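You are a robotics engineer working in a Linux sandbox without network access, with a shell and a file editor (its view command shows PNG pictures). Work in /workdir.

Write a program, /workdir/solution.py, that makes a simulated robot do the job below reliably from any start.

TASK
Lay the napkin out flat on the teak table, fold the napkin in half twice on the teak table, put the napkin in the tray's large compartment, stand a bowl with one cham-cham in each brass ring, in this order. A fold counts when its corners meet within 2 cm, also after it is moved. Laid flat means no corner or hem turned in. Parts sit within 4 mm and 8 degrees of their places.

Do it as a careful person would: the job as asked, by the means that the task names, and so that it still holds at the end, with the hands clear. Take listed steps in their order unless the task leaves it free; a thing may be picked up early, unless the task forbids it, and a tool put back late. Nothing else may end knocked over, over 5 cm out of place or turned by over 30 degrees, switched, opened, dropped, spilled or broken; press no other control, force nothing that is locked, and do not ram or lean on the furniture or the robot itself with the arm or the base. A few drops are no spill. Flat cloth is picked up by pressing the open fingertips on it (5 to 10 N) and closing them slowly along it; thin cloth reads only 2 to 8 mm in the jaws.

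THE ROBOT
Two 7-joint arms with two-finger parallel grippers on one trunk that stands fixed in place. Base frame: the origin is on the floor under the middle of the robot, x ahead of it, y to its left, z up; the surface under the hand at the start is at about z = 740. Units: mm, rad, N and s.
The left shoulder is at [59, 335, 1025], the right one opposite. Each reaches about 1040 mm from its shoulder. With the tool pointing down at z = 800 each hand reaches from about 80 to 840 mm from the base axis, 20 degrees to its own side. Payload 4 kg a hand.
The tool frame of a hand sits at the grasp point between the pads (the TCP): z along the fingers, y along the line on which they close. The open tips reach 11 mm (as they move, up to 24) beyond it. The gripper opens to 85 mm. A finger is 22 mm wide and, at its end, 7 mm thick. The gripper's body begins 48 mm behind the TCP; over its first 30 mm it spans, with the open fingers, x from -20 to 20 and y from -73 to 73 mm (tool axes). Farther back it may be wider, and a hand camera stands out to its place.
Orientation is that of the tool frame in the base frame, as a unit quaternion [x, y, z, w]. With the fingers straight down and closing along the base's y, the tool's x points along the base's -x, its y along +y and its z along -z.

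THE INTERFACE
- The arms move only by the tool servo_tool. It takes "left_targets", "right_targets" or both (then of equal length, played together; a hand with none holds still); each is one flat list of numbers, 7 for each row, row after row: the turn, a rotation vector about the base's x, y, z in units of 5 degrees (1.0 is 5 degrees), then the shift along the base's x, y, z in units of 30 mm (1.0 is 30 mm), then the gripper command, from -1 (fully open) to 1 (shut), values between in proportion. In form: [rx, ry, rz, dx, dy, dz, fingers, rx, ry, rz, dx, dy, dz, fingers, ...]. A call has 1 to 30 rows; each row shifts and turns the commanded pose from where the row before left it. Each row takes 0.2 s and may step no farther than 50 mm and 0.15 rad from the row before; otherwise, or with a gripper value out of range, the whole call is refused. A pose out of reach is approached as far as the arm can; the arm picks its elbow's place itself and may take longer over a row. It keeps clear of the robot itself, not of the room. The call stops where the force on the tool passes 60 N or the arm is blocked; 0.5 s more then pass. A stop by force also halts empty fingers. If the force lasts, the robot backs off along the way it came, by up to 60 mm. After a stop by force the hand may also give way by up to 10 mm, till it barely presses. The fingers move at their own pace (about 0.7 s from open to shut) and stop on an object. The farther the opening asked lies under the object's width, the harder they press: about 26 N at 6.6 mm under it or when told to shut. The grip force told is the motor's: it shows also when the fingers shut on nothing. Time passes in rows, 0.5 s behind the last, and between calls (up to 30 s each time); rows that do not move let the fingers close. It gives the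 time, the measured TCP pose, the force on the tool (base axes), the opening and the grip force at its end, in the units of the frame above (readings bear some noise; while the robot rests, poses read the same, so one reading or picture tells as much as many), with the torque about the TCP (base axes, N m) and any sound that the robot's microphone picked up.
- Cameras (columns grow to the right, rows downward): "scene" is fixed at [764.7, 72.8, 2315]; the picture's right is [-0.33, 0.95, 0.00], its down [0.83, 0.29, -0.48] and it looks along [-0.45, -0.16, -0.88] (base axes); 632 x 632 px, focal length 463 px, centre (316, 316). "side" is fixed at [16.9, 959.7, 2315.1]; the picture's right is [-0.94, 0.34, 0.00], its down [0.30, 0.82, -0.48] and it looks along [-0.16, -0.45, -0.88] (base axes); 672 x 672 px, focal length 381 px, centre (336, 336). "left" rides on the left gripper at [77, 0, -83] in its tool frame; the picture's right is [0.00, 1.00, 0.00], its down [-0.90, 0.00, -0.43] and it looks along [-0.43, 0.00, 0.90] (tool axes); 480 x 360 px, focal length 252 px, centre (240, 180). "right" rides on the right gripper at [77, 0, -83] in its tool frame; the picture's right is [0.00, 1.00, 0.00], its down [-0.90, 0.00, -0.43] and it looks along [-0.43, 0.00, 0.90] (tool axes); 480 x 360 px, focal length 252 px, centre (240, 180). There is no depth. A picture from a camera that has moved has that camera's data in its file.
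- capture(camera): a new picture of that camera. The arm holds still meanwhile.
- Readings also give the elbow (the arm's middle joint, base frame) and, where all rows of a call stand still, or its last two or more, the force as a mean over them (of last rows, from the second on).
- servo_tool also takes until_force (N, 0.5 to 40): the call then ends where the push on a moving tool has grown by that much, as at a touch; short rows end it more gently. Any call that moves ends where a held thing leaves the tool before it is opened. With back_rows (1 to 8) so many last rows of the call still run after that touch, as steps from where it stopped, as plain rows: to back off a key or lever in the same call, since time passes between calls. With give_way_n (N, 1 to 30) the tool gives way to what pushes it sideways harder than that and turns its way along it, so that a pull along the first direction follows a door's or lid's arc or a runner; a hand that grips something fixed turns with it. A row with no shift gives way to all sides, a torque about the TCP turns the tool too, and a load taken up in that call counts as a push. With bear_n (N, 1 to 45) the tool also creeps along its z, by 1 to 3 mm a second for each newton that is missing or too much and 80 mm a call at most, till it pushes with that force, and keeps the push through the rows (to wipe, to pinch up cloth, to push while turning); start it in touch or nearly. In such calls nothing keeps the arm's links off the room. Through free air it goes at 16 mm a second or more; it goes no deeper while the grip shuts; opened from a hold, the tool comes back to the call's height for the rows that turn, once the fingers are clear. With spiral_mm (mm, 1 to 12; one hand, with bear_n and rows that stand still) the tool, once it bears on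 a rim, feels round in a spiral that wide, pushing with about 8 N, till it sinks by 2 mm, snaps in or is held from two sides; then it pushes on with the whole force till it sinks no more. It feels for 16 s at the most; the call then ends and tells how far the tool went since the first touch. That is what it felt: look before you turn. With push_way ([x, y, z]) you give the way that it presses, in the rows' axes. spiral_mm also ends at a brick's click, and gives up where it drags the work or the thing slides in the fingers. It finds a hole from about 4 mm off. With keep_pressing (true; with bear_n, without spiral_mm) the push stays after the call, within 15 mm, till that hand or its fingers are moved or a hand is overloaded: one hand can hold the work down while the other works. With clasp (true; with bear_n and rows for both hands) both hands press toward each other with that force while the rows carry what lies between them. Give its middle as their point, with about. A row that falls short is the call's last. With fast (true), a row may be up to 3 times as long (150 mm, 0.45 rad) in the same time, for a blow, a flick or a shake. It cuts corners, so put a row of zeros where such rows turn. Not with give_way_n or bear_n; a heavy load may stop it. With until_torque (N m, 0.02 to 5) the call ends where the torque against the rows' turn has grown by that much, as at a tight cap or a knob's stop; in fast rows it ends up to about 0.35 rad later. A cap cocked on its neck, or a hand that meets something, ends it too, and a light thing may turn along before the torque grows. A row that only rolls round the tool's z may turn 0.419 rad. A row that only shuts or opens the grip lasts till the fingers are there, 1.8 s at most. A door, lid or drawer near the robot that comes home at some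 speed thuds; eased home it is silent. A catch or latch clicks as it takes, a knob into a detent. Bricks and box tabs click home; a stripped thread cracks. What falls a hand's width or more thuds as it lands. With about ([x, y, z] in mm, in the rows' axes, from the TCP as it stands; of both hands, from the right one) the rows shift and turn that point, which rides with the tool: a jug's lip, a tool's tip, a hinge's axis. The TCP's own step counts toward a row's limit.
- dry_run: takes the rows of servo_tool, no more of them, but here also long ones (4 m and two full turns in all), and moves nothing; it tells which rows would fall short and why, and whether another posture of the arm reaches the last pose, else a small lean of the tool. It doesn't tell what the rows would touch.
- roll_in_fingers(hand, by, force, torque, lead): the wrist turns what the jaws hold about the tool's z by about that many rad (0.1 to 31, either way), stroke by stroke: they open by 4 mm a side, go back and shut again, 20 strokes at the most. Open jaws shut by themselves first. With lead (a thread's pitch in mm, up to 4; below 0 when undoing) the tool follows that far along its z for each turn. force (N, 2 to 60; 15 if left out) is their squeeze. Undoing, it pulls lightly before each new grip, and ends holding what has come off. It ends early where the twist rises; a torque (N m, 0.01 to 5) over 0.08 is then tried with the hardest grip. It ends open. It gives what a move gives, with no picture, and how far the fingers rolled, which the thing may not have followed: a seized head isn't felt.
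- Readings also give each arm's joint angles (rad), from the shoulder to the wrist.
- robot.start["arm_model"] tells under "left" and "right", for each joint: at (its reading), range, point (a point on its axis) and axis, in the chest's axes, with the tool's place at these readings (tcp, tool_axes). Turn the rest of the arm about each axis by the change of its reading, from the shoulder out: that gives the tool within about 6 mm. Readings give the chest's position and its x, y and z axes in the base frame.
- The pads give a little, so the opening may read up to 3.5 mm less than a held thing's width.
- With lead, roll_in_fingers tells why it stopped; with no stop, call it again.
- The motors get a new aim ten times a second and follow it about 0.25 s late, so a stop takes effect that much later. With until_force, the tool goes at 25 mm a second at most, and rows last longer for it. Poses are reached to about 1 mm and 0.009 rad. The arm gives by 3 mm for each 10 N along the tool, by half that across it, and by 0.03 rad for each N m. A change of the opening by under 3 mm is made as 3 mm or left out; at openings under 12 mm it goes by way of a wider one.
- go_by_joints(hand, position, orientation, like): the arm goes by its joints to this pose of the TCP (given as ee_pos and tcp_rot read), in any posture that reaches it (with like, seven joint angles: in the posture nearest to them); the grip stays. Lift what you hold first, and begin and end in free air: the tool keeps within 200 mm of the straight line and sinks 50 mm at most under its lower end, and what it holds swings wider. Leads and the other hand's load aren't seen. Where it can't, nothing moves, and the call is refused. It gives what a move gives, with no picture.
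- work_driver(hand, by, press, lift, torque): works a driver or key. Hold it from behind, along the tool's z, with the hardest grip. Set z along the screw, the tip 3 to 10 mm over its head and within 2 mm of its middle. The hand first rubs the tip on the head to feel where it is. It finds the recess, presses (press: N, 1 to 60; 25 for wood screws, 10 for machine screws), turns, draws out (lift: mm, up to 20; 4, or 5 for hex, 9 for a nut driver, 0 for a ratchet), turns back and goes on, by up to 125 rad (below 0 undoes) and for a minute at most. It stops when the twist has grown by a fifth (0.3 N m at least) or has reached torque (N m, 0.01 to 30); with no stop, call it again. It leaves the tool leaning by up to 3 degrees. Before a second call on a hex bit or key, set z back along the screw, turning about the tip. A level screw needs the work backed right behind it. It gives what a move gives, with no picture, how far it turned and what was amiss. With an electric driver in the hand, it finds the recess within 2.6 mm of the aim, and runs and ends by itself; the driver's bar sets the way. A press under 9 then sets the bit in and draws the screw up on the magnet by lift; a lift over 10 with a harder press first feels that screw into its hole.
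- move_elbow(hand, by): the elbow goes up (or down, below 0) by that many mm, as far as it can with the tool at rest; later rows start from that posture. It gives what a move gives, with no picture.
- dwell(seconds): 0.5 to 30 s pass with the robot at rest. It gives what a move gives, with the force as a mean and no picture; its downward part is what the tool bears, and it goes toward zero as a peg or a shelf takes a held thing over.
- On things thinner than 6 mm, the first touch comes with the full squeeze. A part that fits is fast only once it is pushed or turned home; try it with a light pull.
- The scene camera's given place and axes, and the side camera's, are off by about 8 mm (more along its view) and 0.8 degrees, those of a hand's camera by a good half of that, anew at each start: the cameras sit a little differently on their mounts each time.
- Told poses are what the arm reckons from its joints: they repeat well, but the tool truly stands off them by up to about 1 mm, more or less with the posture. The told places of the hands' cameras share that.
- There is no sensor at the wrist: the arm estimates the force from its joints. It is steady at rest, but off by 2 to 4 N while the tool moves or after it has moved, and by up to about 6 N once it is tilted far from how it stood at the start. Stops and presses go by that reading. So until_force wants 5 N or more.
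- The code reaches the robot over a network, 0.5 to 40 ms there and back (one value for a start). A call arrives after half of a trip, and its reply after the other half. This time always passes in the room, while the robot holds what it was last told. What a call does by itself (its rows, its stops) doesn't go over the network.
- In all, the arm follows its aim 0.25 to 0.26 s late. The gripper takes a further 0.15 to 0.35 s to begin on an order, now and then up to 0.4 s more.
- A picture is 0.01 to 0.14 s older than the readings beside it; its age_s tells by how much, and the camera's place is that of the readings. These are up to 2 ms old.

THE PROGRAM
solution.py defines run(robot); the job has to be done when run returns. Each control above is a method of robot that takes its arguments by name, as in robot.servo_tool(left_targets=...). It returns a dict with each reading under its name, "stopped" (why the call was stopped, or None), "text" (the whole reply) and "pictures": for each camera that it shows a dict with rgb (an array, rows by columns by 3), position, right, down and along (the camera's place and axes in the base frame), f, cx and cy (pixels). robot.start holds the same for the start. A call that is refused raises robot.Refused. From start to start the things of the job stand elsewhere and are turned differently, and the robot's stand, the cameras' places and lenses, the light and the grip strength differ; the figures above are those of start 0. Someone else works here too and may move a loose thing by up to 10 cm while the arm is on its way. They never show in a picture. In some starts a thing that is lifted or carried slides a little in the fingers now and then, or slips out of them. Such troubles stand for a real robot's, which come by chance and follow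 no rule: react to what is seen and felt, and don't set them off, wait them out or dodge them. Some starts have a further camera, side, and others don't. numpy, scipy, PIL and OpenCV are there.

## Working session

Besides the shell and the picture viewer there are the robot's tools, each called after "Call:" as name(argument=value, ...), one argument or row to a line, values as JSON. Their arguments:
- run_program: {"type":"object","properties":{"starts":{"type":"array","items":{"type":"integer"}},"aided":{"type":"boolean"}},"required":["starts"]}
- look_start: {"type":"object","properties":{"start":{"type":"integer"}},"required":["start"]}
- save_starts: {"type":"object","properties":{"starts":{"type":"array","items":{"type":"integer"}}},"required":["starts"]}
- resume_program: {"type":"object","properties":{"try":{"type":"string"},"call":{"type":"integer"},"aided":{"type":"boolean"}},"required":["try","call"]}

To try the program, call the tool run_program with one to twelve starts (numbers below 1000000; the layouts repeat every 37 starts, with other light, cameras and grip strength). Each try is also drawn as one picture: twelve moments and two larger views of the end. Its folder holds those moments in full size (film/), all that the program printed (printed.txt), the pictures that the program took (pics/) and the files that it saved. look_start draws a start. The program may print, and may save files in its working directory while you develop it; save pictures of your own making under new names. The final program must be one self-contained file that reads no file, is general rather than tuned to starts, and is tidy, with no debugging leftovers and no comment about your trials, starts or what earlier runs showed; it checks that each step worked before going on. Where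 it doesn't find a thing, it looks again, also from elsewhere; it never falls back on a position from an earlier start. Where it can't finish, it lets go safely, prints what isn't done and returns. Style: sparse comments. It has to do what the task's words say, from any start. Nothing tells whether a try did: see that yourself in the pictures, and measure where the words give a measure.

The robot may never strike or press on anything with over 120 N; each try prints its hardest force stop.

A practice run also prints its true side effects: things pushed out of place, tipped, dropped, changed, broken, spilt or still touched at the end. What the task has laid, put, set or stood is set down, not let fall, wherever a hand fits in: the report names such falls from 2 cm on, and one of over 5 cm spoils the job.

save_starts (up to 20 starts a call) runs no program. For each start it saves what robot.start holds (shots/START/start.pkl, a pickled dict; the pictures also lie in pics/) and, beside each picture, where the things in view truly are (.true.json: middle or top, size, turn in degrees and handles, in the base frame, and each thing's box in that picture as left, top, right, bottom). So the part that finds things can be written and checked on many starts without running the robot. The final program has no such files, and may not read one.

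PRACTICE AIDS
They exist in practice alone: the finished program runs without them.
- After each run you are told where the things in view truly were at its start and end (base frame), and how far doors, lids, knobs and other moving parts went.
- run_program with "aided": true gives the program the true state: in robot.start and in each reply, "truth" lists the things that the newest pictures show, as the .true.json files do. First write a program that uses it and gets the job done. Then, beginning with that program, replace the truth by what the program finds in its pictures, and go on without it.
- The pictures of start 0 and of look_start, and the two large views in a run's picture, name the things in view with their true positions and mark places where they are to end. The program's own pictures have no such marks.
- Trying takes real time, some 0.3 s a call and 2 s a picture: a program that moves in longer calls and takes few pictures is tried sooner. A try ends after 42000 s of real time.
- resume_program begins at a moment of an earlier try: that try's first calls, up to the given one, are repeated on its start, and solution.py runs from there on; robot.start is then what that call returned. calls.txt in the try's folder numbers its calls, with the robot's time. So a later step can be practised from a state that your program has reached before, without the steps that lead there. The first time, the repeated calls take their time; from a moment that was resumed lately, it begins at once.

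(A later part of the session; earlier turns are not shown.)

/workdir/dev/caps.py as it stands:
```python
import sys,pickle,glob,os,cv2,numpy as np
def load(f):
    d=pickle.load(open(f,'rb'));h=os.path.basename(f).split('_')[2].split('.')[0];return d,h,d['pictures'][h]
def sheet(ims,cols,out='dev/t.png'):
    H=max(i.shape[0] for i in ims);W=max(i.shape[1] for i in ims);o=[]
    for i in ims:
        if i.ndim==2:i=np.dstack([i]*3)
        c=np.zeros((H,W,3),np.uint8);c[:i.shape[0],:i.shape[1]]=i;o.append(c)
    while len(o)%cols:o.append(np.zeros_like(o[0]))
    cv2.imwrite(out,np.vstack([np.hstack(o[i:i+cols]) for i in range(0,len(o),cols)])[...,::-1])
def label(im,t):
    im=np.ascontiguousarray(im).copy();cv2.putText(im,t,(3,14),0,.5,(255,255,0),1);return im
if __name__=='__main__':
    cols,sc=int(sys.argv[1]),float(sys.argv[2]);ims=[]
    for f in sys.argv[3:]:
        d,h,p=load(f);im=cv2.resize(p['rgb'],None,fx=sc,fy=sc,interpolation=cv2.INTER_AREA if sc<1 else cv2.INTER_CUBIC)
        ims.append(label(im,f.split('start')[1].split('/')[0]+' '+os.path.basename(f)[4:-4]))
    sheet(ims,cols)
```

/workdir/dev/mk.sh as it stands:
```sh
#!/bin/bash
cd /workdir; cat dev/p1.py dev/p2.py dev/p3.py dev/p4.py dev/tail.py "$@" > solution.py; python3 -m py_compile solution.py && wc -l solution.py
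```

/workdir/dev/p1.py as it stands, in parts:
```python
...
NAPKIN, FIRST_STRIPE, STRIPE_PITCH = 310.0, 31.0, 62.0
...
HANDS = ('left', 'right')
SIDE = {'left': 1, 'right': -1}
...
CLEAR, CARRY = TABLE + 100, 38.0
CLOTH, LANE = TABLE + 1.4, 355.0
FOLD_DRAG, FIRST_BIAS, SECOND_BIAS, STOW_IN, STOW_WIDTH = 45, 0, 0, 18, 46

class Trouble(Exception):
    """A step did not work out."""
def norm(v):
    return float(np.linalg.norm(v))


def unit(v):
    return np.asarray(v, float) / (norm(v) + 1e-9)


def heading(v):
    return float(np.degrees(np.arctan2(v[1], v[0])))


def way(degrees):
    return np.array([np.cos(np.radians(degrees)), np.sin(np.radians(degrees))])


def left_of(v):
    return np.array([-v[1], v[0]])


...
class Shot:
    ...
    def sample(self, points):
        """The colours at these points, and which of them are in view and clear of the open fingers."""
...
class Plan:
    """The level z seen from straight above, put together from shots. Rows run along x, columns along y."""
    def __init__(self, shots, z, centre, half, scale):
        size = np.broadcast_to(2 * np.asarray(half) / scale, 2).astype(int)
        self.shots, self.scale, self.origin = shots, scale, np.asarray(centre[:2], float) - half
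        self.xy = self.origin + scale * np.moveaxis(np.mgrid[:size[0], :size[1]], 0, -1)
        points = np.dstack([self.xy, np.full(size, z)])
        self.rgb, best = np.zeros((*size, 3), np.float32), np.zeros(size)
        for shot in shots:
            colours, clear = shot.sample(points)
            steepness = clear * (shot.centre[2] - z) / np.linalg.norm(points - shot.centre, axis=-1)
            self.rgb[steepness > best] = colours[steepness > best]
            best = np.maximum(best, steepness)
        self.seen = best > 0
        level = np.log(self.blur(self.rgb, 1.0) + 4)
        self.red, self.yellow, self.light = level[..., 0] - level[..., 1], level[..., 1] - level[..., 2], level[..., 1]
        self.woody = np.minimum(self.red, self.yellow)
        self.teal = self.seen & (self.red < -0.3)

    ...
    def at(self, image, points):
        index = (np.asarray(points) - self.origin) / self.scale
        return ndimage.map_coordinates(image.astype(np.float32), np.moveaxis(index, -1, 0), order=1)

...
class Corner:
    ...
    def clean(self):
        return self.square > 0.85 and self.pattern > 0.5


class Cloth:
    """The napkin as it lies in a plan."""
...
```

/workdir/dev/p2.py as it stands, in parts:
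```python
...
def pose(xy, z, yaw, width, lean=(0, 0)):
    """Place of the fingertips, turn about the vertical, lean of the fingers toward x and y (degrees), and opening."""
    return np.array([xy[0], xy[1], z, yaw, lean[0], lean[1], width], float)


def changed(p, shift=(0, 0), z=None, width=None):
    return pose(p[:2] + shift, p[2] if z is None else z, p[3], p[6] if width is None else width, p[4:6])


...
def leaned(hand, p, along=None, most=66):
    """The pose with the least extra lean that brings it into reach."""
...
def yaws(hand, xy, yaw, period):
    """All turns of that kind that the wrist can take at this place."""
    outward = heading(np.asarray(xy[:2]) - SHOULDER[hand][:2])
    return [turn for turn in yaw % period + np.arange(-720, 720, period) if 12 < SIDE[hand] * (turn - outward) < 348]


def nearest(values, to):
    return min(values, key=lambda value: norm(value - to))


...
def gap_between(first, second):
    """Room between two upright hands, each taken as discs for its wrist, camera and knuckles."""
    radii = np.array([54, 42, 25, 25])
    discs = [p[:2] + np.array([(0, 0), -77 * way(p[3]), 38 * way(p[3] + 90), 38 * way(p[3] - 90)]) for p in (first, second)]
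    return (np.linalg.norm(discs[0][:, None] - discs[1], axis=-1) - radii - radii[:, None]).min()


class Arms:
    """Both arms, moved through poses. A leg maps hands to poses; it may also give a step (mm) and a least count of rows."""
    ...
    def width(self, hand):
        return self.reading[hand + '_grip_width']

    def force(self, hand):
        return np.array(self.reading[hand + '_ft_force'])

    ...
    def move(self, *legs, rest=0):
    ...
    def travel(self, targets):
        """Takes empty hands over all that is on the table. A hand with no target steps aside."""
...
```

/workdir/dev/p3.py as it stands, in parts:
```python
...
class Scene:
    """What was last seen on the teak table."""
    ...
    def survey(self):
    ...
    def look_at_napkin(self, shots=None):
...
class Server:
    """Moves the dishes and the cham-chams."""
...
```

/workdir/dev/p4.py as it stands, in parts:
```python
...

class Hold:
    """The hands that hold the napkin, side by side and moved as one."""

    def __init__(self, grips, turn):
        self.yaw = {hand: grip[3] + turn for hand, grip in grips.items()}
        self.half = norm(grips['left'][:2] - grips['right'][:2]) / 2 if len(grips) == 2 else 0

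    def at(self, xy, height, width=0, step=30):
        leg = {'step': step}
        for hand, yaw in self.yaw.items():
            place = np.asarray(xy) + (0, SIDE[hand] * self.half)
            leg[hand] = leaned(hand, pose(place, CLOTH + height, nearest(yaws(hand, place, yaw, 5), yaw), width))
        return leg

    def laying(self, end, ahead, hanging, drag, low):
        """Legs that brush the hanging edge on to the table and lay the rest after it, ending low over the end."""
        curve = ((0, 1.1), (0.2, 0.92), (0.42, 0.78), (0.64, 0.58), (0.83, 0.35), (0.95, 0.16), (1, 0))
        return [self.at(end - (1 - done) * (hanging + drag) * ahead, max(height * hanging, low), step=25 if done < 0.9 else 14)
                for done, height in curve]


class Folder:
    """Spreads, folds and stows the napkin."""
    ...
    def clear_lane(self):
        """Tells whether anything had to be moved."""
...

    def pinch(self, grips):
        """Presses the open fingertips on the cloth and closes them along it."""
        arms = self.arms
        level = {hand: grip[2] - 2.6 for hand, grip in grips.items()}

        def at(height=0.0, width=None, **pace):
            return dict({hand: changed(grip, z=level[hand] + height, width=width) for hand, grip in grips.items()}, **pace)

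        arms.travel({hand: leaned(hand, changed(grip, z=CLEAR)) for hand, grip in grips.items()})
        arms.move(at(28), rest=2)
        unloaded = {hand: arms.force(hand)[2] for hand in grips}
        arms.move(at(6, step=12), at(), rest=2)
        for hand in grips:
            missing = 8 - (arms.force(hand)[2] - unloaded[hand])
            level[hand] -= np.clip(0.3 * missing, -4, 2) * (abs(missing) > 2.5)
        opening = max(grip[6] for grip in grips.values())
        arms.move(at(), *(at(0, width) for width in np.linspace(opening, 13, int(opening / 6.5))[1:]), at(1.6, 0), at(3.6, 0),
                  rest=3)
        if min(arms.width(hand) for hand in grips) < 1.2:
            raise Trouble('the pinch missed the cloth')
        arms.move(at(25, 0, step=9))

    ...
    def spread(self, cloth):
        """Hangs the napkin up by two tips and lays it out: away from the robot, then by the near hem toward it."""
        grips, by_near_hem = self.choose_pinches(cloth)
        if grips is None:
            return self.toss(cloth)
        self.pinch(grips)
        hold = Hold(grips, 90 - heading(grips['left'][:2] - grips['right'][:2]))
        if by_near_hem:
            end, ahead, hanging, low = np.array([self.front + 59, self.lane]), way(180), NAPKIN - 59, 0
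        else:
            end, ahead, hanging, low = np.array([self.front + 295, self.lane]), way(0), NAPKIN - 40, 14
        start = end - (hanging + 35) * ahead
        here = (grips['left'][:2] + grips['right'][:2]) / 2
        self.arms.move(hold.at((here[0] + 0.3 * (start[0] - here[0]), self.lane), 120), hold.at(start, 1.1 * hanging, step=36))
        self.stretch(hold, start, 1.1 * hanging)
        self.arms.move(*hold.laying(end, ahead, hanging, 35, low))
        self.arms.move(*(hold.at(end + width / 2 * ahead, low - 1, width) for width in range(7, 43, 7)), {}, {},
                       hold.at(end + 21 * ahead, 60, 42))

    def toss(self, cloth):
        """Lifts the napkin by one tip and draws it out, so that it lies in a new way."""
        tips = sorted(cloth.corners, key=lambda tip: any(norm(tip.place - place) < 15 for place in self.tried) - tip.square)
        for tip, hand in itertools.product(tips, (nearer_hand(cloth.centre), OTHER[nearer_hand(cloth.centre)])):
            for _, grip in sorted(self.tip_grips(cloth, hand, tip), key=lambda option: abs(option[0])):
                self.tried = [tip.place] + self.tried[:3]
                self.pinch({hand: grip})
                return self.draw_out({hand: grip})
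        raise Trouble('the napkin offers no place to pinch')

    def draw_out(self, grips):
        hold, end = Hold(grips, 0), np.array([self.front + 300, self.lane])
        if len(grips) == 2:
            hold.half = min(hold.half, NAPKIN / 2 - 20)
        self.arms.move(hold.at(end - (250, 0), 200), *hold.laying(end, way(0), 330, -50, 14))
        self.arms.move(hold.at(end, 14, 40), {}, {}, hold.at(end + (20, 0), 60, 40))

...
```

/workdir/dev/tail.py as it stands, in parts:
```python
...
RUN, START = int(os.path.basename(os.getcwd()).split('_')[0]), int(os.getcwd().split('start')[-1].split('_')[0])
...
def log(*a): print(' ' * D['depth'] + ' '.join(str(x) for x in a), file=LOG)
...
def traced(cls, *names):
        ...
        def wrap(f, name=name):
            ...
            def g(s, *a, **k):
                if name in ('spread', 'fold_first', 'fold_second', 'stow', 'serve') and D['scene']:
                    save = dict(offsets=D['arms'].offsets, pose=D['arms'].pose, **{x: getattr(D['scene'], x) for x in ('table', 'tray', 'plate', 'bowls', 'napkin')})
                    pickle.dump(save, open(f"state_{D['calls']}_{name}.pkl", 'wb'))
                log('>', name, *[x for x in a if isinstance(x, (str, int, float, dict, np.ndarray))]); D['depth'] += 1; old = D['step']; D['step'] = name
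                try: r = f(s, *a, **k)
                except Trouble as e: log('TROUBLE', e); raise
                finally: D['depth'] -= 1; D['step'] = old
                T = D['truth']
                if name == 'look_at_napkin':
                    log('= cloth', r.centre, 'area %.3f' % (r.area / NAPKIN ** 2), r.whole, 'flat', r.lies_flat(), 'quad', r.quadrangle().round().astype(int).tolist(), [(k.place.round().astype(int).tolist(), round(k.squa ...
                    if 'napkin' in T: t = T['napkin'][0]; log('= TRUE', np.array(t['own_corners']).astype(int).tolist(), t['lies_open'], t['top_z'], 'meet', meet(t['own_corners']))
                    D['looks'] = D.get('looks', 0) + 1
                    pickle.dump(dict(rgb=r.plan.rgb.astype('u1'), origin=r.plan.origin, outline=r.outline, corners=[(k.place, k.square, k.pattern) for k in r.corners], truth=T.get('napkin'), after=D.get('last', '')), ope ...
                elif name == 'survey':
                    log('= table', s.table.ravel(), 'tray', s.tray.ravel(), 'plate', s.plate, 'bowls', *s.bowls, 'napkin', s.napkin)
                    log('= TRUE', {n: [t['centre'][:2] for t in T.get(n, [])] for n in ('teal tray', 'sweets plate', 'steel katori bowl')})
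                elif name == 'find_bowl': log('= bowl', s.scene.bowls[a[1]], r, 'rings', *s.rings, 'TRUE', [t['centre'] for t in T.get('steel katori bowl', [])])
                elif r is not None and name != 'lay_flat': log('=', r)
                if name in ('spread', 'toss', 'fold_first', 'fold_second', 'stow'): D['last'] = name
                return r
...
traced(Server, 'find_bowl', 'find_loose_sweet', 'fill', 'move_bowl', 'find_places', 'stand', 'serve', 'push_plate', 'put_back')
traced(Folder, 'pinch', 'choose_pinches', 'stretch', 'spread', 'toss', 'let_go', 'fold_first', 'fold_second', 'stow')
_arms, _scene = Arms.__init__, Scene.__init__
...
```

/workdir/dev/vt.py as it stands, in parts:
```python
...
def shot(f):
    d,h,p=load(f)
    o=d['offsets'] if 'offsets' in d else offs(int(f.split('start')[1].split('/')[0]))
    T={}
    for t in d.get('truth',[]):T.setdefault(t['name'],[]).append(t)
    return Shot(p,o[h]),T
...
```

```bash
cd /workdir && python3 - <<'EOF'
import re
p=open('dev/p1.py').read()
p=p.replace("""            colours, clear = shot.sample(points)
            steepness""","""            colours, clear = shot.sample(points)
            shared = clear & (best > 0)
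            if shared.sum() > 500:
                colours *= np.median((self.rgb[shared] + 4) / (colours[shared] + 4), 0)
            steepness""")
p=p.replace("return self.square > 0.85 and self.pattern > 0.5","return self.square > 0.78 and self.pattern > 0.45")
p=p.replace('''def left_of(v):''','''def wrapped(degrees):
    return (degrees + 180) % 360 - 180


def left_of(v):''')
open('dev/p1.py','w').write(p)

p=open('dev/p4.py').read()
a=p.index("    def pinch(self, grips):"); b=p.index("    def toss(self, cloth):")
new='''    def press(self, grips, force):
        """Sets the fingertips on the cloth; gives the poses at which they bear with this force."""
        arms = self.arms
        pressed = {hand: changed(grip, z=grip[2] - 0.33 * force) for hand, grip in grips.items()}
        arms.travel({hand: leaned(hand, changed(grip, z=CLEAR)) for hand, grip in grips.items()})
        arms.move(raised(pressed, 28), rest=2)
        unloaded = {hand: arms.force(hand)[2] for hand in grips}
        arms.move(raised(pressed, 6, step=12), pressed, rest=2)
        for hand in grips:
            missing = force - (arms.force(hand)[2] - unloaded[hand])
            pressed[hand] = changed(pressed[hand], z=pressed[hand][2] - np.clip(0.3 * missing, -4, 2) * (abs(missing) > 2.5))
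        return pressed

    def pinch(self, grips):
        """Presses the open fingertips on the cloth and closes them along it."""
        arms, pressed = self.arms, self.press(grips, 7.5)
        opening = max(grip[6] for grip in grips.values())
        arms.move(*(raised(pressed, 0, width) for width in np.linspace(opening, 0, int(opening / 6.5) + 1)), rest=2)
        if min(arms.width(hand) for hand in grips) < 1.2:
            raise Trouble('the pinch missed the cloth')
        arms.move(raised(pressed, 25, 0, step=9))

    def hems(self, cloth):
        """Pairs of tips for the two hands, those most like the ends of the near hem first."""
        pairs = []
        for first, second in itertools.permutations(cloth.corners, 2):
            chord, arc = first.place - second.place, (second.index - first.index) % len(cloth.outline)
            if 110 < norm(chord) < NAPKIN + 25 and chord[1] > -0.3 * norm(chord):
                cost = abs(arc - NAPKIN) / 150 + 0.8 * (1 - unit(chord)[1]) + 0.001 * (first.place + second.place)[0]
                cost -= sum(tip.square + max(tip.pattern, 0) for tip in (first, second))
                cost += 0.4 * sum(norm(tip.place - place) < 15 for tip in (first, second) for place in self.tried)
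                pairs.append((cost, {'left': first, 'right': second}))
        return [tips for _, tips in sorted(pairs, key=lambda pair: pair[0])]

    def corner_grips(self, tips):
        """Pinches that close along the side hems, and the turns at which the hands then hold the near hem straight."""
        options = {hand: [] for hand in HANDS}
        for (hand, tip), final in itertools.product(tips.items(), (270, 90)):
            side = wrapped(heading(tip.inward) + 45 * SIDE[hand])
            spot, yaw = tip.place + 33 * way(side) + 16 * way(side - 90 * SIDE[hand]), side + final * SIDE[hand]
            if yaws(hand, spot, yaw, 720) == [yaw] or any(abs(turn - yaw) < 1 for turn in yaws(hand, spot, yaw, 360)):
                with contextlib.suppress(Trouble):
                    options[hand].append((leaned(hand, pose(spot, CLOTH, yaw, 46), way(yaw), 12), final * SIDE[hand]))
        for (left, left_yaw), (right, right_yaw) in itertools.product(*options.values()):
            ends = pose((500, 110), 0, left_yaw, 0), pose((500, -110), 0, right_yaw, 0)
            if all(gap_between(left + (ends[0] - left) * k, right + (ends[1] - right) * k) > 10 for k in np.linspace(0, 1, 6)):
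                return {'left': left, 'right': right}, {'left': left_yaw, 'right': right_yaw}
        return None, None

    def pull_apart(self, tips):
        """Slides two tips apart under shut fingers until the hem between them lies straight."""
        spots = {hand: tip.place + 14 * tip.inward for hand, tip in tips.items()}
        along = unit(unit(spots['left'] - spots['right']) + (0, PULL_TURN))
        middle = np.mean(list(spots.values()), 0) + PULL_OUT * left_of(along)
        half = (NAPKIN / 2 - 12) * along
        middle = np.array([max(middle[0], self.scene.table[0, 0] + 40 + abs(half[0])),
                           np.clip(middle[1], self.lane - 150 + half[1], self.lane + 150 - half[1])])
        starts, ends = {}, {}
        for hand, tip in tips.items():
            turn = wrapped(heading(along) - 90 - 45 * SIDE[hand] - heading(tip.inward))
            end = middle + SIDE[hand] * half
            yaw = nearest(yaws(hand, end, heading(tip.inward) + turn + 90, 180), 210 * SIDE[hand])
            starts[hand] = leaned(hand, pose(spots[hand], CLOTH, nearest(yaws(hand, spots[hand], yaw - turn, 5), yaw - turn), 0), most=14)
            ends[hand] = leaned(hand, pose(end, CLOTH, yaw, 0), most=14)
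        pressed = self.press(starts, 6)
        ends = {hand: changed(ends[hand], z=pressed[hand][2]) for hand in HANDS}
        self.arms.move(pressed, dict(ends, step=9), {}, raised(ends, 30, step=15))

    def stretch(self, hold, xy, height):
        """Takes the hands apart until the cloth between them is just taut."""
        pulls = []
        while hold.half < NAPKIN / 2 - 8 and all(self.arms.width(hand) > 0.5 for hand in HANDS):
            hold.half += 4
            self.arms.move(hold.at(xy, height))
            pulls.append((self.arms.force('right')[1] - self.arms.force('left')[1]) / 2)
            tension = pulls[-1] - min(1.8, np.median(pulls[:-1] or [1.8]))
            if tension > 2.3:
                hold.half -= (tension - 0.6) / 1.2
                return

    def spread(self, tips, toward_robot):
        """Hangs the napkin up by two tips and lays it out."""
        grips, turns = self.corner_grips(tips)
        if grips is None:
            raise Trouble('the corners cannot be pinched')
        self.pinch(grips)
        hold = Hold(turns, max(norm(grips['left'][:2] - grips['right'][:2]) / 2 - 9, 95))
        if toward_robot:
            end, ahead, hanging, low = np.array([self.front + 59, self.lane]), way(180), NAPKIN - 56, 0
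        else:
            end, ahead, hanging, low = np.array([self.front + 310, self.lane]), way(0), NAPKIN - 56, 14
        start = end - (hanging + LAY_DRAG) * ahead
        here = (grips['left'][:2] + grips['right'][:2]) / 2
        self.arms.move(hold.at((here[0] + 0.3 * (start[0] - here[0]), self.lane), 150), hold.at(start, NAPKIN + 10, step=36))
        self.stretch(hold, start, NAPKIN + 10)
        self.arms.move(*hold.laying(end, ahead, hanging, LAY_DRAG, low))
        self.arms.move(*(hold.at(end + width / 2 * ahead, low - 1, width) for width in range(7, 43, 7)), {}, {},
                       hold.at(end + 21 * ahead, 60, 42))

'''
p=p[:a]+new+p[b:]
p=p.replace('''    def __init__(self, grips, turn):
        self.yaw = {hand: grip[3] + turn for hand, grip in grips.items()}
        self.half = norm(grips['left'][:2] - grips['right'][:2]) / 2 if len(grips) == 2 else 0
''','''    def __init__(self, yaw, half=0.0):
        self.yaw, self.half = yaw, half
''')
p=p.replace('''class Hold:''','''def raised(poses, by, width=None, **pace):
    return dict({hand: changed(p, z=p[2] + by, width=width) for hand, p in poses.items()}, **pace)


def holding(grips, turn):
    half = norm(grips['left'][:2] - grips['right'][:2]) / 2 if len(grips) == 2 else 0
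    return Hold({hand: grip[3] + turn for hand, grip in grips.items()}, half)


class Hold:''')
p=p.replace("hold, end = Hold(grips, 0)","hold, end = holding(grips, 0)").replace("hold = Hold(grips, ","hold = holding(grips, ")
p=p.replace("if yaws(hand, spot, yaw, 720) == [yaw] or any(","if any(")
open('dev/p4.py','w').write(p)
p=open('dev/p1.py').read()
p=p.replace("FOLD_DRAG, FIRST_BIAS","PULL_TURN, PULL_OUT, LAY_DRAG = 0.5, 20, 55\nFOLD_DRAG, FIRST_BIAS")
open('dev/p1.py','w').write(p)
p=open('dev/tail.py').read()
p=p.replace("'pinch', 'choose_pinches', 'stretch'","'pinch', 'pull_apart', 'corner_grips', 'stretch'").replace("if name in ('spread', 'toss',","if name in ('spread', 'pull_apart', 'toss',").replace("round(k.square, 2)","round(float(k.square), 2)")
open('dev/tail.py','w').write(p)
EOF
cat > dev/x2.py <<'EOF'
def trial(robot):
    scene = Scene(Arms(robot)); server = Server(scene); f = Folder(scene, server)
    scene.survey()
    cloth = scene.look_at_napkin(None if f.clear_lane() else scene.shots[-2:])
    tips = f.hems(cloth)[0]; log('tips', [t.place for t in tips.values()])
    if START < 37:
        f.pull_apart(tips)
        cloth = scene.look_at_napkin()
        tips = f.hems(cloth)[0]; log('tips', [t.place for t in tips.values()])
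        f.spread(tips, True)
    else:
        f.spread(tips, False)
    scene.napkin = np.array([f.front + 155, f.lane])
    scene.look_at_napkin()
EOF
dev/mk.sh dev/x2.py
cat > dev/t7.py <<'EOF'
exec(open('/workdir/dev/vt.py').read())
exec(open('/workdir/dev/p2.py').read());exec(open('/workdir/dev/p3.py').read());exec(open('/workdir/dev/p4.py').read())
class F(Folder):
    def __init__(s): s.tried=[]
for r in sorted(glob.glob('runs/016_start*')):
    S=[shot(f) for f in sorted(glob.glob(r+'/cap*nap2.pkl'))];T=[t for s,t in S if 'napkin' in t][0]
    c=T['napkin'][0]['centre'];best=None
    for s,t in S:
        plan=Plan([s],CLOTH,c,165,1.)
        try: k=Cloth(plan,np.ones(plan.seen.shape,bool))
        except Trouble: continue
        if best is None or (k.whole,k.area)>(best.whole,best.area): best=k
    tips=F().hems(best)[0];q=np.array(T['napkin'][0]['own_corners'])[:,:2]
    g,t=F().corner_grips(tips)
    print(r[-7:],round(norm(tips['left'].place-q[2])),round(norm(tips['right'].place-q[3])),g and [x[3:6] for x in g.values()],t)
EOF
python3 dev/t7.py
```

```text
1217 solution.py
_start1 8 73 None None
start11 1 3 [array([185.,   0.,   0.]), array([-255.2,    0. ,    0. ])] {'left': 270, 'right': -270}
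start13 2 1 None None
_start2 2 3 [array([218.,   0.,   0.]), array([-240.3,    0. ,    0. ])] {'left': 270, 'right': -270}
start21 2 4 [array([187.9,   0. ,   0. ]), array([-272.7,    0. ,    0. ])] {'left': 270, 'right': -270}
start22 67 5 None None
start23 3 1 [array([187.5,   0. ,   0. ]), array([-253.,    0.,    0.])] {'left': 270, 'right': -270}
start25 2 3 [array([137.2,   0. ,   0. ]), array([-278.2,    0. ,    0. ])] {'left': 270, 'right': -270}
_start3 1 3 [array([172.,   0.,   0.]), array([-256.9,    0. ,    0. ])] {'left': 270, 'right': -270}
start33 28 0 [array([141.4,   0. ,   0. ]), array([-246.7,    0. ,    0. ])] {'left': 270, 'right': -270}
_start7 4 2 [array([157.3,   0. ,   0. ]), array([-253.1,    0. ,    0. ])] {'left': 270, 'right': -270}
_start9 1 1 [array([185.1,   0. ,   0. ]), array([-248.2,    0. ,    0. ])] {'left': 270, 'right': -270}
```

Call:
run_program(
  starts=[2,7,13,21,25,3,39,44,58,62,40,46],
  aided=true,
)

```text
start 2: the program ran to its end; ended at 64 s after 32 calls; force stops 0; side effects: none; picture: runs/019_start2/film.png
truly, at the start (base frame, mm): napkin middle [533.0, -120.0, 766.0], its own corners [[630.0, -144.0, 741.0], [563.0, -73.0, 741.0], [528.0, -30.0, 741.0], [452.0, -220.0, 741.0]], 25% lying open; teak table top [583.0, -142.0, 740.0], turned 90.0 degrees; tray's large compartment top [534.0, -450.0, 744.0], turned 90.0 degrees; steel katori bowl middle [398.0, 240.0, 754.0], turned 144.0 degrees; coconut cham-cham middle [613.0, 137.0, 755.0], turned 157.0 degrees; steel katori bowl middle [408.0, 67.0, 754.0], turned 107.0 degrees; coconut cham-cham middle [592.0, 86.0, 755.0], turned 157.0 degrees; teal tray middle [483.0, -450.0, 749.0], turned -90.0 degrees; sweets plate middle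 [602.0, 111.0, 748.0], turned 67.0 degrees; chrome bezel middle [615.0, 422.0, 743.0], turned -90.0 degrees; large brass crown middle [505.0, 455.0, 747.0], turned -90.0 degrees; stove knob middle [705.0, 425.0, 751.0], turned -55.0 degrees
truly, at the end (base frame, mm): napkin middle [488.0, -186.0, 744.0], its own corners [[623.0, -344.0, 741.0], [654.0, -56.0, 743.0], [354.0, -17.0, 741.0], [372.0, -307.0, 740.0]], 85% lying open; teak table top [583.0, -142.0, 740.0], turned 90.0 degrees; tray's large compartment top [534.0, -450.0, 744.0], turned 90.0 degrees; steel katori bowl middle [398.0, 240.0, 754.0], turned 144.0 degrees; coconut cham-cham middle [613.0, 137.0, 755.0], turned 157.0 degrees; steel katori bowl middle [408.0, 67.0, 754.0], turned 107.0 degrees; coconut cham-cham middle [592.0, 86.0, 755.0], turned 157.0 degrees; teal tray middle [483.0, -450.0, 749.0], turned -90.0 degrees; sweets plate middle [602.0, 111.0, 748.0], turned 67.0 degrees

start 7: the program ran to its end; ended at 104 s after 58 calls; force stops 0; side effects: none; picture: runs/019_start7/film.png
truly, at the start (base frame, mm): napkin middle [377.0, -29.0, 766.0], its own corners [[459.0, -96.0, 741.0], [426.0, 4.0, 741.0], [397.0, 89.0, 746.0], [271.0, -101.0, 741.0]], 27% lying open; teak table top [483.0, 8.0, 740.0], turned 90.0 degrees; tray's large compartment top [434.0, -300.0, 744.0], turned 90.0 degrees; steel katori bowl middle [255.0, 422.0, 754.0], turned -137.0 degrees; coconut cham-cham middle [427.0, 290.0, 755.0], turned 157.0 degrees; steel katori bowl middle [242.0, 170.0, 754.0], turned 152.0 degrees; coconut cham-cham middle [405.0, 239.0, 755.0], turned 157.0 degrees; sweets plate middle [416.0, 265.0, 748.0], turned 67.0 degrees; teal tray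 middle [383.0, -300.0, 749.0], turned -90.0 degrees; chrome bezel middle [515.0, 572.0, 743.0], turned -90.0 degrees; large brass crown middle [405.0, 605.0, 747.0], turned -90.0 degrees; stove knob middle [605.0, 575.0, 751.0], turned -55.0 degrees
truly, at the end (base frame, mm): napkin middle [466.0, -21.0, 743.0], its own corners [[624.0, -176.0, 741.0], [601.0, 133.0, 741.0], [370.0, 138.0, 742.0], [316.0, -162.0, 741.0]], 86% lying open; teak table top [483.0, 8.0, 740.0], turned 90.0 degrees; tray's large compartment top [434.0, -300.0, 744.0], turned 90.0 degrees; steel katori bowl middle [255.0, 422.0, 754.0], turned -137.0 degrees; coconut cham-cham middle [427.0, 290.0, 755.0], turned 157.0 degrees; steel katori bowl middle [355.0, 390.0, 754.0], turned 151.0 degrees; coconut cham-cham middle [405.0, 239.0, 755.0], turned 157.0 degrees; sweets plate middle [416.0, 265.0, 748.0], turned 67.0 degrees; teal tray middle [383.0, -300.0, 749.0], turned -90.0 degrees

start 13: the program ran to its end; ended at 66 s after 31 calls; force stops 0; side effects: none; picture: runs/019_start13/film.png
truly, at the start (base frame, mm): napkin middle [624.0, 314.0, 763.0], its own corners [[704.0, 241.0, 741.0], [688.0, 343.0, 740.0], [637.0, 405.0, 741.0], [510.0, 240.0, 741.0]], 30% lying open; teak table top [683.0, 308.0, 740.0], turned 90.0 degrees; tray's large compartment top [634.0, 0.0, 744.0], turned 90.0 degrees; steel katori bowl middle [487.0, 676.0, 754.0], turned 100.0 degrees; coconut cham-cham middle [716.0, 561.0, 755.0], turned -155.0 degrees; steel katori bowl middle [477.0, 558.0, 754.0], turned 179.0 degrees; coconut cham-cham middle [739.0, 511.0, 755.0], turned -155.0 degrees; teal tray middle [583.0, 0.0, 749.0], turned -90.0 degrees
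truly, at the end (base frame, mm): napkin middle [572.0, 273.0, 742.0], its own corners [[723.0, 111.0, 741.0], [722.0, 423.0, 741.0], [418.0, 429.0, 741.0], [420.0, 130.0, 744.0]], 92% lying open; teak table top [683.0, 308.0, 740.0], turned 90.0 degrees; tray's large compartment top [634.0, 0.0, 744.0], turned 90.0 degrees; steel katori bowl middle [487.0, 676.0, 754.0], turned 100.0 degrees; coconut cham-cham middle [716.0, 561.0, 755.0], turned -155.0 degrees; steel katori bowl middle [477.0, 558.0, 754.0], turned 179.0 degrees; coconut cham-cham middle [739.0, 511.0, 755.0], turned -155.0 degrees; teal tray middle [583.0, 0.0, 749.0], turned -90.0 degrees; sweets plate middle [727.0, 536.0, 748.0], turned 115.0 degrees

start 21: the program ran to its end; ended at 69 s after 34 calls; force stops 0; side effects: none; picture: runs/019_start21/film.png
truly, at the start (base frame, mm): napkin middle [410.0, -228.0, 764.0], its own corners [[496.0, -292.0, 741.0], [470.0, -189.0, 741.0], [443.0, -129.0, 741.0], [284.0, -282.0, 741.0]], 26% lying open; teak table top [533.0, -242.0, 740.0], turned 90.0 degrees; tray's large compartment top [484.0, -550.0, 744.0], turned 90.0 degrees; steel katori bowl middle [335.0, 143.0, 754.0], turned 150.0 degrees; coconut cham-cham middle [548.0, 109.0, 755.0], turned 150.0 degrees; steel katori bowl middle [364.0, -7.0, 754.0], turned -150.0 degrees; coconut cham-cham middle [521.0, 61.0, 755.0], turned 150.0 degrees; sweets plate middle [535.0, 85.0, 748.0], turned 60.0 degrees; teal tray middle [433.0, -550.0, 749.0], turned -90.0 degrees; chrome bezel middle [565.0, 322.0, 743.0], turned -90.0 degrees; large brass crown middle [455.0, 355.0, 747.0], turned -90.0 degrees; stove knob middle [655.0, 325.0, 751.0], turned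 -55.0 degrees
truly, at the end (base frame, mm): napkin middle [453.0, -290.0, 746.0], its own corners [[569.0, -418.0, 741.0], [633.0, -200.0, 743.0], [350.0, -103.0, 750.0], [318.0, -390.0, 741.0]], 72% lying open; teak table top [533.0, -242.0, 740.0], turned 90.0 degrees; tray's large compartment top [484.0, -550.0, 744.0], turned 90.0 degrees; steel katori bowl middle [335.0, 143.0, 754.0], turned 150.0 degrees; coconut cham-cham middle [548.0, 109.0, 755.0], turned 150.0 degrees; steel katori bowl middle [364.0, -7.0, 754.0], turned -150.0 degrees; coconut cham-cham middle [521.0, 61.0, 755.0], turned 150.0 degrees; teal tray middle [433.0, -550.0, 749.0], turned -90.0 degrees; sweets plate middle [535.0, 85.0, 748.0], turned 60.0 degrees

start 25: the program ran to its end; ended at 74 s after 40 calls; force stops 0; side effects: none; picture: runs/019_start25/film.png
truly, at the start (base frame, mm): napkin middle [337.0, -46.0, 763.0], its own corners [[424.0, -115.0, 741.0], [403.0, -17.0, 741.0], [369.0, 60.0, 741.0], [213.0, -90.0, 741.0]], 27% lying open; teak table top [483.0, -42.0, 740.0], turned 90.0 degrees; tray's large compartment top [434.0, -350.0, 744.0], turned 90.0 degrees; steel katori bowl middle [318.0, 373.0, 754.0], turned 28.0 degrees; coconut cham-cham middle [537.0, 253.0, 755.0], turned -162.0 degrees; steel katori bowl middle [315.0, 255.0, 754.0], turned -178.0 degrees; coconut cham-cham middle [554.0, 200.0, 755.0], turned -162.0 degrees; sweets plate middle [546.0, 227.0, 748.0], turned 108.0 degrees; teal tray middle [383.0, -350.0, 749.0], turned -90.0 degrees; chrome bezel middle [515.0, 522.0, 743.0], turned -90.0 degrees; stove knob middle [605.0, 525.0, 751.0], turned -55.0 degrees; large brass crown middle [405.0,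 555.0, 747.0], turned -90.0 degrees
truly, at the end (base frame, mm): napkin middle [463.0, -77.0, 743.0], its own corners [[618.0, -235.0, 741.0], [604.0, 75.0, 741.0], [374.0, 82.0, 741.0], [302.0, -222.0, 741.0]], 89% lying open; teak table top [483.0, -42.0, 740.0], turned 90.0 degrees; tray's large compartment top [434.0, -350.0, 744.0], turned 90.0 degrees; steel katori bowl middle [318.0, 373.0, 754.0], turned 28.0 degrees; coconut cham-cham middle [537.0, 253.0, 755.0], turned -162.0 degrees; steel katori bowl middle [315.0, 255.0, 754.0], turned -178.0 degrees; coconut cham-cham middle [554.0, 200.0, 755.0], turned -162.0 degrees; teal tray middle [383.0, -350.0, 749.0], turned -90.0 degrees; sweets plate middle [546.0, 227.0, 748.0], turned 108.0 degrees

start 3: the program ran to its end; ended at 14 s after 12 calls; force stops 0; side effects: none; picture: runs/019_start3/film.png
truly, at the start (base frame, mm): napkin middle [395.0, 90.0, 767.0], its own corners [[482.0, 33.0, 741.0], [439.0, 132.0, 742.0], [392.0, 205.0, 741.0], [290.0, 13.0, 741.0]], 26% lying open; teak table top [483.0, 8.0, 740.0], turned 90.0 degrees; tray's large compartment top [434.0, -300.0, 744.0], turned 90.0 degrees; steel katori bowl middle [268.0, 447.0, 754.0], turned 66.0 degrees; coconut cham-cham middle [456.0, 315.0, 755.0], turned -176.0 degrees; steel katori bowl middle [279.0, 324.0, 754.0], turned 40.0 degrees; coconut cham-cham middle [460.0, 260.0, 755.0], turned -176.0 degrees; sweets plate middle [458.0, 287.0, 748.0], turned 94.0 degrees; teal tray middle [383.0, -300.0, 749.0], turned -90.0 degrees; chrome bezel middle [515.0, 572.0, 743.0], turned -90.0 degrees; large brass crown middle [405.0, 605.0, 747.0], turned -90.0 degrees; stove knob middle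 [605.0, 575.0, 751.0], turned -55.0 degrees
truly, at the end (base frame, mm): napkin middle [395.0, 90.0, 767.0], its own corners [[482.0, 33.0, 741.0], [439.0, 132.0, 742.0], [392.0, 205.0, 741.0], [290.0, 13.0, 741.0]], 26% lying open; teak table top [483.0, 8.0, 740.0], turned 90.0 degrees; tray's large compartment top [434.0, -300.0, 744.0], turned 90.0 degrees; steel katori bowl middle [268.0, 447.0, 754.0], turned 66.0 degrees; coconut cham-cham middle [456.0, 315.0, 755.0], turned -176.0 degrees; steel katori bowl middle [279.0, 324.0, 754.0], turned 40.0 degrees; coconut cham-cham middle [460.0, 260.0, 755.0], turned -176.0 degrees; teal tray middle [383.0, -300.0, 749.0], turned -90.0 degrees; large brass crown middle [405.0, 605.0, 747.0], turned -90.0 degrees; burner body middle [405.0, 725.0, 754.0], turned -90.0 degrees; chrome bezel middle [515.0, 572.0, 743.0], turned -90.0 degrees; blue spill dish middle [552.0, 700.0, 747.0], turned -90.0 degrees; stove knob middle [605.0, 575.0, 751.0], turned -55.0 degrees; table stove middle [485.0, 910.0, 775.0], turned -90.0 degrees
EXC Trouble('a bowl is not where it was')

start 39: the program ran to its end; ended at 56 s after 31 calls; force stops 0; side effects: none; picture: runs/019_start39/film.png
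truly, at the start (base frame, mm): napkin middle [533.0, -120.0, 766.0], its own corners [[630.0, -144.0, 741.0], [563.0, -73.0, 741.0], [528.0, -30.0, 741.0], [452.0, -220.0, 741.0]], 25% lying open; teak table top [583.0, -142.0, 740.0], turned 90.0 degrees; tray's large compartment top [534.0, -450.0, 744.0], turned 90.0 degrees; steel katori bowl middle [398.0, 240.0, 754.0], turned 144.0 degrees; coconut cham-cham middle [613.0, 137.0, 755.0], turned 157.0 degrees; steel katori bowl middle [408.0, 67.0, 754.0], turned 107.0 degrees; coconut cham-cham middle [592.0, 86.0, 755.0], turned 157.0 degrees; sweets plate middle [602.0, 111.0, 748.0], turned 67.0 degrees; teal tray middle [483.0, -450.0, 749.0], turned -90.0 degrees
truly, at the end (base frame, mm): napkin middle [526.0, -190.0, 742.0], its own corners [[419.0, -341.0, 740.0], [362.0, -60.0, 747.0], [607.0, -22.0, 755.0], [605.0, -318.0, 741.0]], 83% lying open; teak table top [583.0, -142.0, 740.0], turned 90.0 degrees; tray's large compartment top [534.0, -450.0, 744.0], turned 90.0 degrees; steel katori bowl middle [398.0, 240.0, 754.0], turned 144.0 degrees; coconut cham-cham middle [613.0, 137.0, 755.0], turned 157.0 degrees; steel katori bowl middle [408.0, 67.0, 754.0], turned 107.0 degrees; coconut cham-cham middle [592.0, 86.0, 755.0], turned 157.0 degrees; teal tray middle [483.0, -450.0, 749.0], turned -90.0 degrees; sweets plate middle [602.0, 111.0, 748.0], turned 67.0 degrees

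start 44: the program ran to its end; ended at 89 s after 55 calls; force stops 0; side effects: gu napkin is still touched; picture: runs/019_start44/film.png
truly, at the start (base frame, mm): napkin middle [377.0, -29.0, 766.0], its own corners [[459.0, -96.0, 741.0], [426.0, 4.0, 741.0], [397.0, 89.0, 746.0], [271.0, -101.0, 741.0]], 27% lying open; teak table top [483.0, 8.0, 740.0], turned 90.0 degrees; tray's large compartment top [434.0, -300.0, 744.0], turned 90.0 degrees; steel katori bowl middle [255.0, 422.0, 754.0], turned -137.0 degrees; coconut cham-cham middle [427.0, 290.0, 755.0], turned 157.0 degrees; steel katori bowl middle [242.0, 170.0, 754.0], turned 152.0 degrees; coconut cham-cham middle [405.0, 239.0, 755.0], turned 157.0 degrees; sweets plate middle [416.0, 265.0, 748.0], turned 67.0 degrees; teal tray middle [383.0, -300.0, 749.0], turned -90.0 degrees; stove knob middle [605.0, 575.0, 751.0], turned -55.0 degrees; chrome bezel middle [515.0, 572.0, 743.0], turned -90.0 degrees; large brass crown middle [405.0, 605.0, 747.0], turned -90.0 degrees
truly, at the end (base frame, mm): napkin middle [168.0, -591.0, 1000.0], its own corners [[149.0, -571.0, 915.0], [173.0, -580.0, 845.0], [166.0, -653.0, 897.0], [195.0, -589.0, 998.0]], 12% lying open; teak table top [483.0, 8.0, 740.0], turned 90.0 degrees; tray's large compartment top [434.0, -300.0, 744.0], turned 90.0 degrees; steel katori bowl middle [255.0, 422.0, 754.0], turned -137.0 degrees; coconut cham-cham middle [427.0, 290.0, 755.0], turned 157.0 degrees; steel katori bowl middle [351.0, 390.0, 754.0], turned 153.0 degrees; coconut cham-cham middle [405.0, 239.0, 755.0], turned 157.0 degrees; teal tray middle [383.0, -300.0, 749.0], turned -90.0 degrees
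EXC Trouble('the napkin is not in view')

start 58: the program ran to its end; ended at 51 s after 26 calls; force stops 0; side effects: none; picture: runs/019_start58/film.png
truly, at the start (base frame, mm): napkin middle [410.0, -228.0, 764.0], its own corners [[496.0, -292.0, 741.0], [470.0, -189.0, 741.0], [443.0, -129.0, 741.0], [284.0, -282.0, 741.0]], 26% lying open; teak table top [533.0, -242.0, 740.0], turned 90.0 degrees; tray's large compartment top [484.0, -550.0, 744.0], turned 90.0 degrees; steel katori bowl middle [335.0, 143.0, 754.0], turned 150.0 degrees; coconut cham-cham middle [548.0, 109.0, 755.0], turned 150.0 degrees; steel katori bowl middle [364.0, -7.0, 754.0], turned -150.0 degrees; coconut cham-cham middle [521.0, 61.0, 755.0], turned 150.0 degrees; teal tray middle [433.0, -550.0, 749.0], turned -90.0 degrees; sweets plate middle [535.0, 85.0, 748.0], turned 60.0 degrees
truly, at the end (base frame, mm): napkin middle [509.0, -269.0, 743.0], its own corners [[365.0, -422.0, 741.0], [356.0, -222.0, 741.0], [605.0, -115.0, 741.0], [615.0, -395.0, 744.0]], 70% lying open; teak table top [533.0, -242.0, 740.0], turned 90.0 degrees; tray's large compartment top [484.0, -550.0, 744.0], turned 90.0 degrees; steel katori bowl middle [335.0, 143.0, 754.0], turned 150.0 degrees; coconut cham-cham middle [548.0, 109.0, 755.0], turned 150.0 degrees; steel katori bowl middle [364.0, -7.0, 754.0], turned -150.0 degrees; coconut cham-cham middle [521.0, 61.0, 755.0], turned 150.0 degrees; teal tray middle [433.0, -550.0, 749.0], turned -90.0 degrees; sweets plate middle [535.0, 85.0, 748.0], turned 60.0 degrees

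start 62: the program ran to its end; ended at 6 s after 6 calls; force stops 0; side effects: none; picture: runs/019_start62/film.png
truly, at the start (base frame, mm): napkin middle [337.0, -46.0, 763.0], its own corners [[424.0, -115.0, 741.0], [403.0, -17.0, 741.0], [369.0, 60.0, 741.0], [213.0, -90.0, 741.0]], 27% lying open; teak table top [483.0, -42.0, 740.0], turned 90.0 degrees; tray's large compartment top [434.0, -350.0, 744.0], turned 90.0 degrees; steel katori bowl middle [318.0, 373.0, 754.0], turned 28.0 degrees; coconut cham-cham middle [537.0, 253.0, 755.0], turned -162.0 degrees; steel katori bowl middle [315.0, 255.0, 754.0], turned -178.0 degrees; coconut cham-cham middle [554.0, 200.0, 755.0], turned -162.0 degrees; sweets plate middle [546.0, 227.0, 748.0], turned 108.0 degrees; teal tray middle [383.0, -350.0, 749.0], turned -90.0 degrees; chrome bezel middle [515.0, 522.0, 743.0], turned -90.0 degrees; stove knob middle [605.0, 525.0, 751.0], turned -55.0 degrees; large brass crown middle [405.0, 555.0, 747.0], turned -90.0 degrees
truly, at the end (base frame, mm): napkin middle [337.0, -46.0, 763.0], its own corners [[424.0, -115.0, 741.0], [403.0, -17.0, 741.0], [369.0, 60.0, 741.0], [213.0, -90.0, 741.0]], 27% lying open; teak table top [483.0, -42.0, 740.0], turned 90.0 degrees; tray's large compartment top [434.0, -350.0, 744.0], turned 90.0 degrees; steel katori bowl middle [318.0, 373.0, 754.0], turned 28.0 degrees; coconut cham-cham middle [537.0, 253.0, 755.0], turned -162.0 degrees; steel katori bowl middle [315.0, 255.0, 754.0], turned -178.0 degrees; coconut cham-cham middle [554.0, 200.0, 755.0], turned -162.0 degrees; sweets plate middle [546.0, 227.0, 748.0], turned 108.0 degrees; teal tray middle [383.0, -350.0, 749.0], turned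 -90.0 degrees
EXC Trouble('the corners cannot be pinched')

start 40: the program ran to its end; ended at 48 s after 31 calls; force stops 0; side effects: none; picture: runs/019_start40/film.png
truly, at the start (base frame, mm): napkin middle [395.0, 90.0, 767.0], its own corners [[482.0, 33.0, 741.0], [439.0, 132.0, 742.0], [392.0, 205.0, 741.0], [290.0, 13.0, 741.0]], 26% lying open; teak table top [483.0, 8.0, 740.0], turned 90.0 degrees; tray's large compartment top [434.0, -300.0, 744.0], turned 90.0 degrees; steel katori bowl middle [268.0, 447.0, 754.0], turned 66.0 degrees; coconut cham-cham middle [456.0, 315.0, 755.0], turned -176.0 degrees; steel katori bowl middle [279.0, 324.0, 754.0], turned 40.0 degrees; coconut cham-cham middle [460.0, 260.0, 755.0], turned -176.0 degrees; sweets plate middle [458.0, 287.0, 748.0], turned 94.0 degrees; teal tray middle [383.0, -300.0, 749.0], turned -90.0 degrees
truly, at the end (base frame, mm): napkin middle [514.0, -37.0, 742.0], its own corners [[369.0, -194.0, 741.0], [366.0, 112.0, 744.0], [590.0, 120.0, 741.0], [598.0, -183.0, 750.0]], 83% lying open; teak table top [483.0, 8.0, 740.0], turned 90.0 degrees; tray's large compartment top [434.0, -300.0, 744.0], turned 90.0 degrees; steel katori bowl middle [268.0, 447.0, 754.0], turned 66.0 degrees; coconut cham-cham middle [456.0, 315.0, 755.0], turned -176.0 degrees; steel katori bowl middle [279.0, 324.0, 754.0], turned 40.0 degrees; coconut cham-cham middle [460.0, 260.0, 755.0], turned -176.0 degrees; sweets plate middle [458.0, 287.0, 748.0], turned 94.0 degrees; teal tray middle [383.0, -300.0, 749.0], turned -90.0 degrees

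start 46: the program ran to its end; ended at 54 s after 30 calls; force stops 0; side effects: none; picture: runs/019_start46/film.png
truly, at the start (base frame, mm): napkin middle [389.0, 10.0, 764.0], its own corners [[458.0, -56.0, 741.0], [462.0, 50.0, 741.0], [422.0, 112.0, 741.0], [275.0, -48.0, 741.0]], 23% lying open; teak table top [483.0, 58.0, 740.0], turned 90.0 degrees; tray's large compartment top [434.0, -250.0, 744.0], turned 90.0 degrees; steel katori bowl middle [376.0, 472.0, 754.0], turned 4.0 degrees; coconut cham-cham middle [560.0, 372.0, 755.0], turned 142.0 degrees; steel katori bowl middle [298.0, 350.0, 754.0], turned 105.0 degrees; coconut cham-cham middle [527.0, 328.0, 755.0], turned 142.0 degrees; sweets plate middle [543.0, 350.0, 748.0], turned 52.0 degrees; teal tray middle [383.0, -250.0, 749.0], turned -90.0 degrees; chrome bezel middle [515.0, 622.0, 743.0], turned -90.0 degrees; stove knob middle [605.0, 625.0, 751.0], turned -55.0 degrees; large brass crown middle [405.0, 655.0, 747.0], turned -90.0 degrees
truly, at the end (base frame, mm): napkin middle [516.0, -4.0, 744.0], its own corners [[374.0, -144.0, 741.0], [353.0, 117.0, 741.0], [644.0, 166.0, 748.0], [588.0, -29.0, 761.0]], 81% lying open; teak table top [483.0, 58.0, 740.0], turned 90.0 degrees; tray's large compartment top [434.0, -250.0, 744.0], turned 90.0 degrees; steel katori bowl middle [376.0, 472.0, 754.0], turned 4.0 degrees; coconut cham-cham middle [560.0, 372.0, 755.0], turned 142.0 degrees; steel katori bowl middle [298.0, 350.0, 754.0], turned 105.0 degrees; coconut cham-cham middle [527.0, 328.0, 755.0], turned 142.0 degrees; teal tray middle [383.0, -250.0, 749.0], turned -90.0 degrees; sweets plate middle [543.0, 350.0, 748.0], turned 52.0 degrees
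```

```bash
cd /workdir && python3 dev/cl.py 6 275 runs/019_start{2,7,13,21,25}/cloth*.pkl runs/019_start{39,44,58,40,46}/cloth*.pkl; grep -h "real" runs/019_*/log.txt | tr '\n' ' '
```

```text
real 477 real 465 real 513 real 509 real 42 real 550 real 436 real 650 real 418 real 406 real 20 real 670 
```

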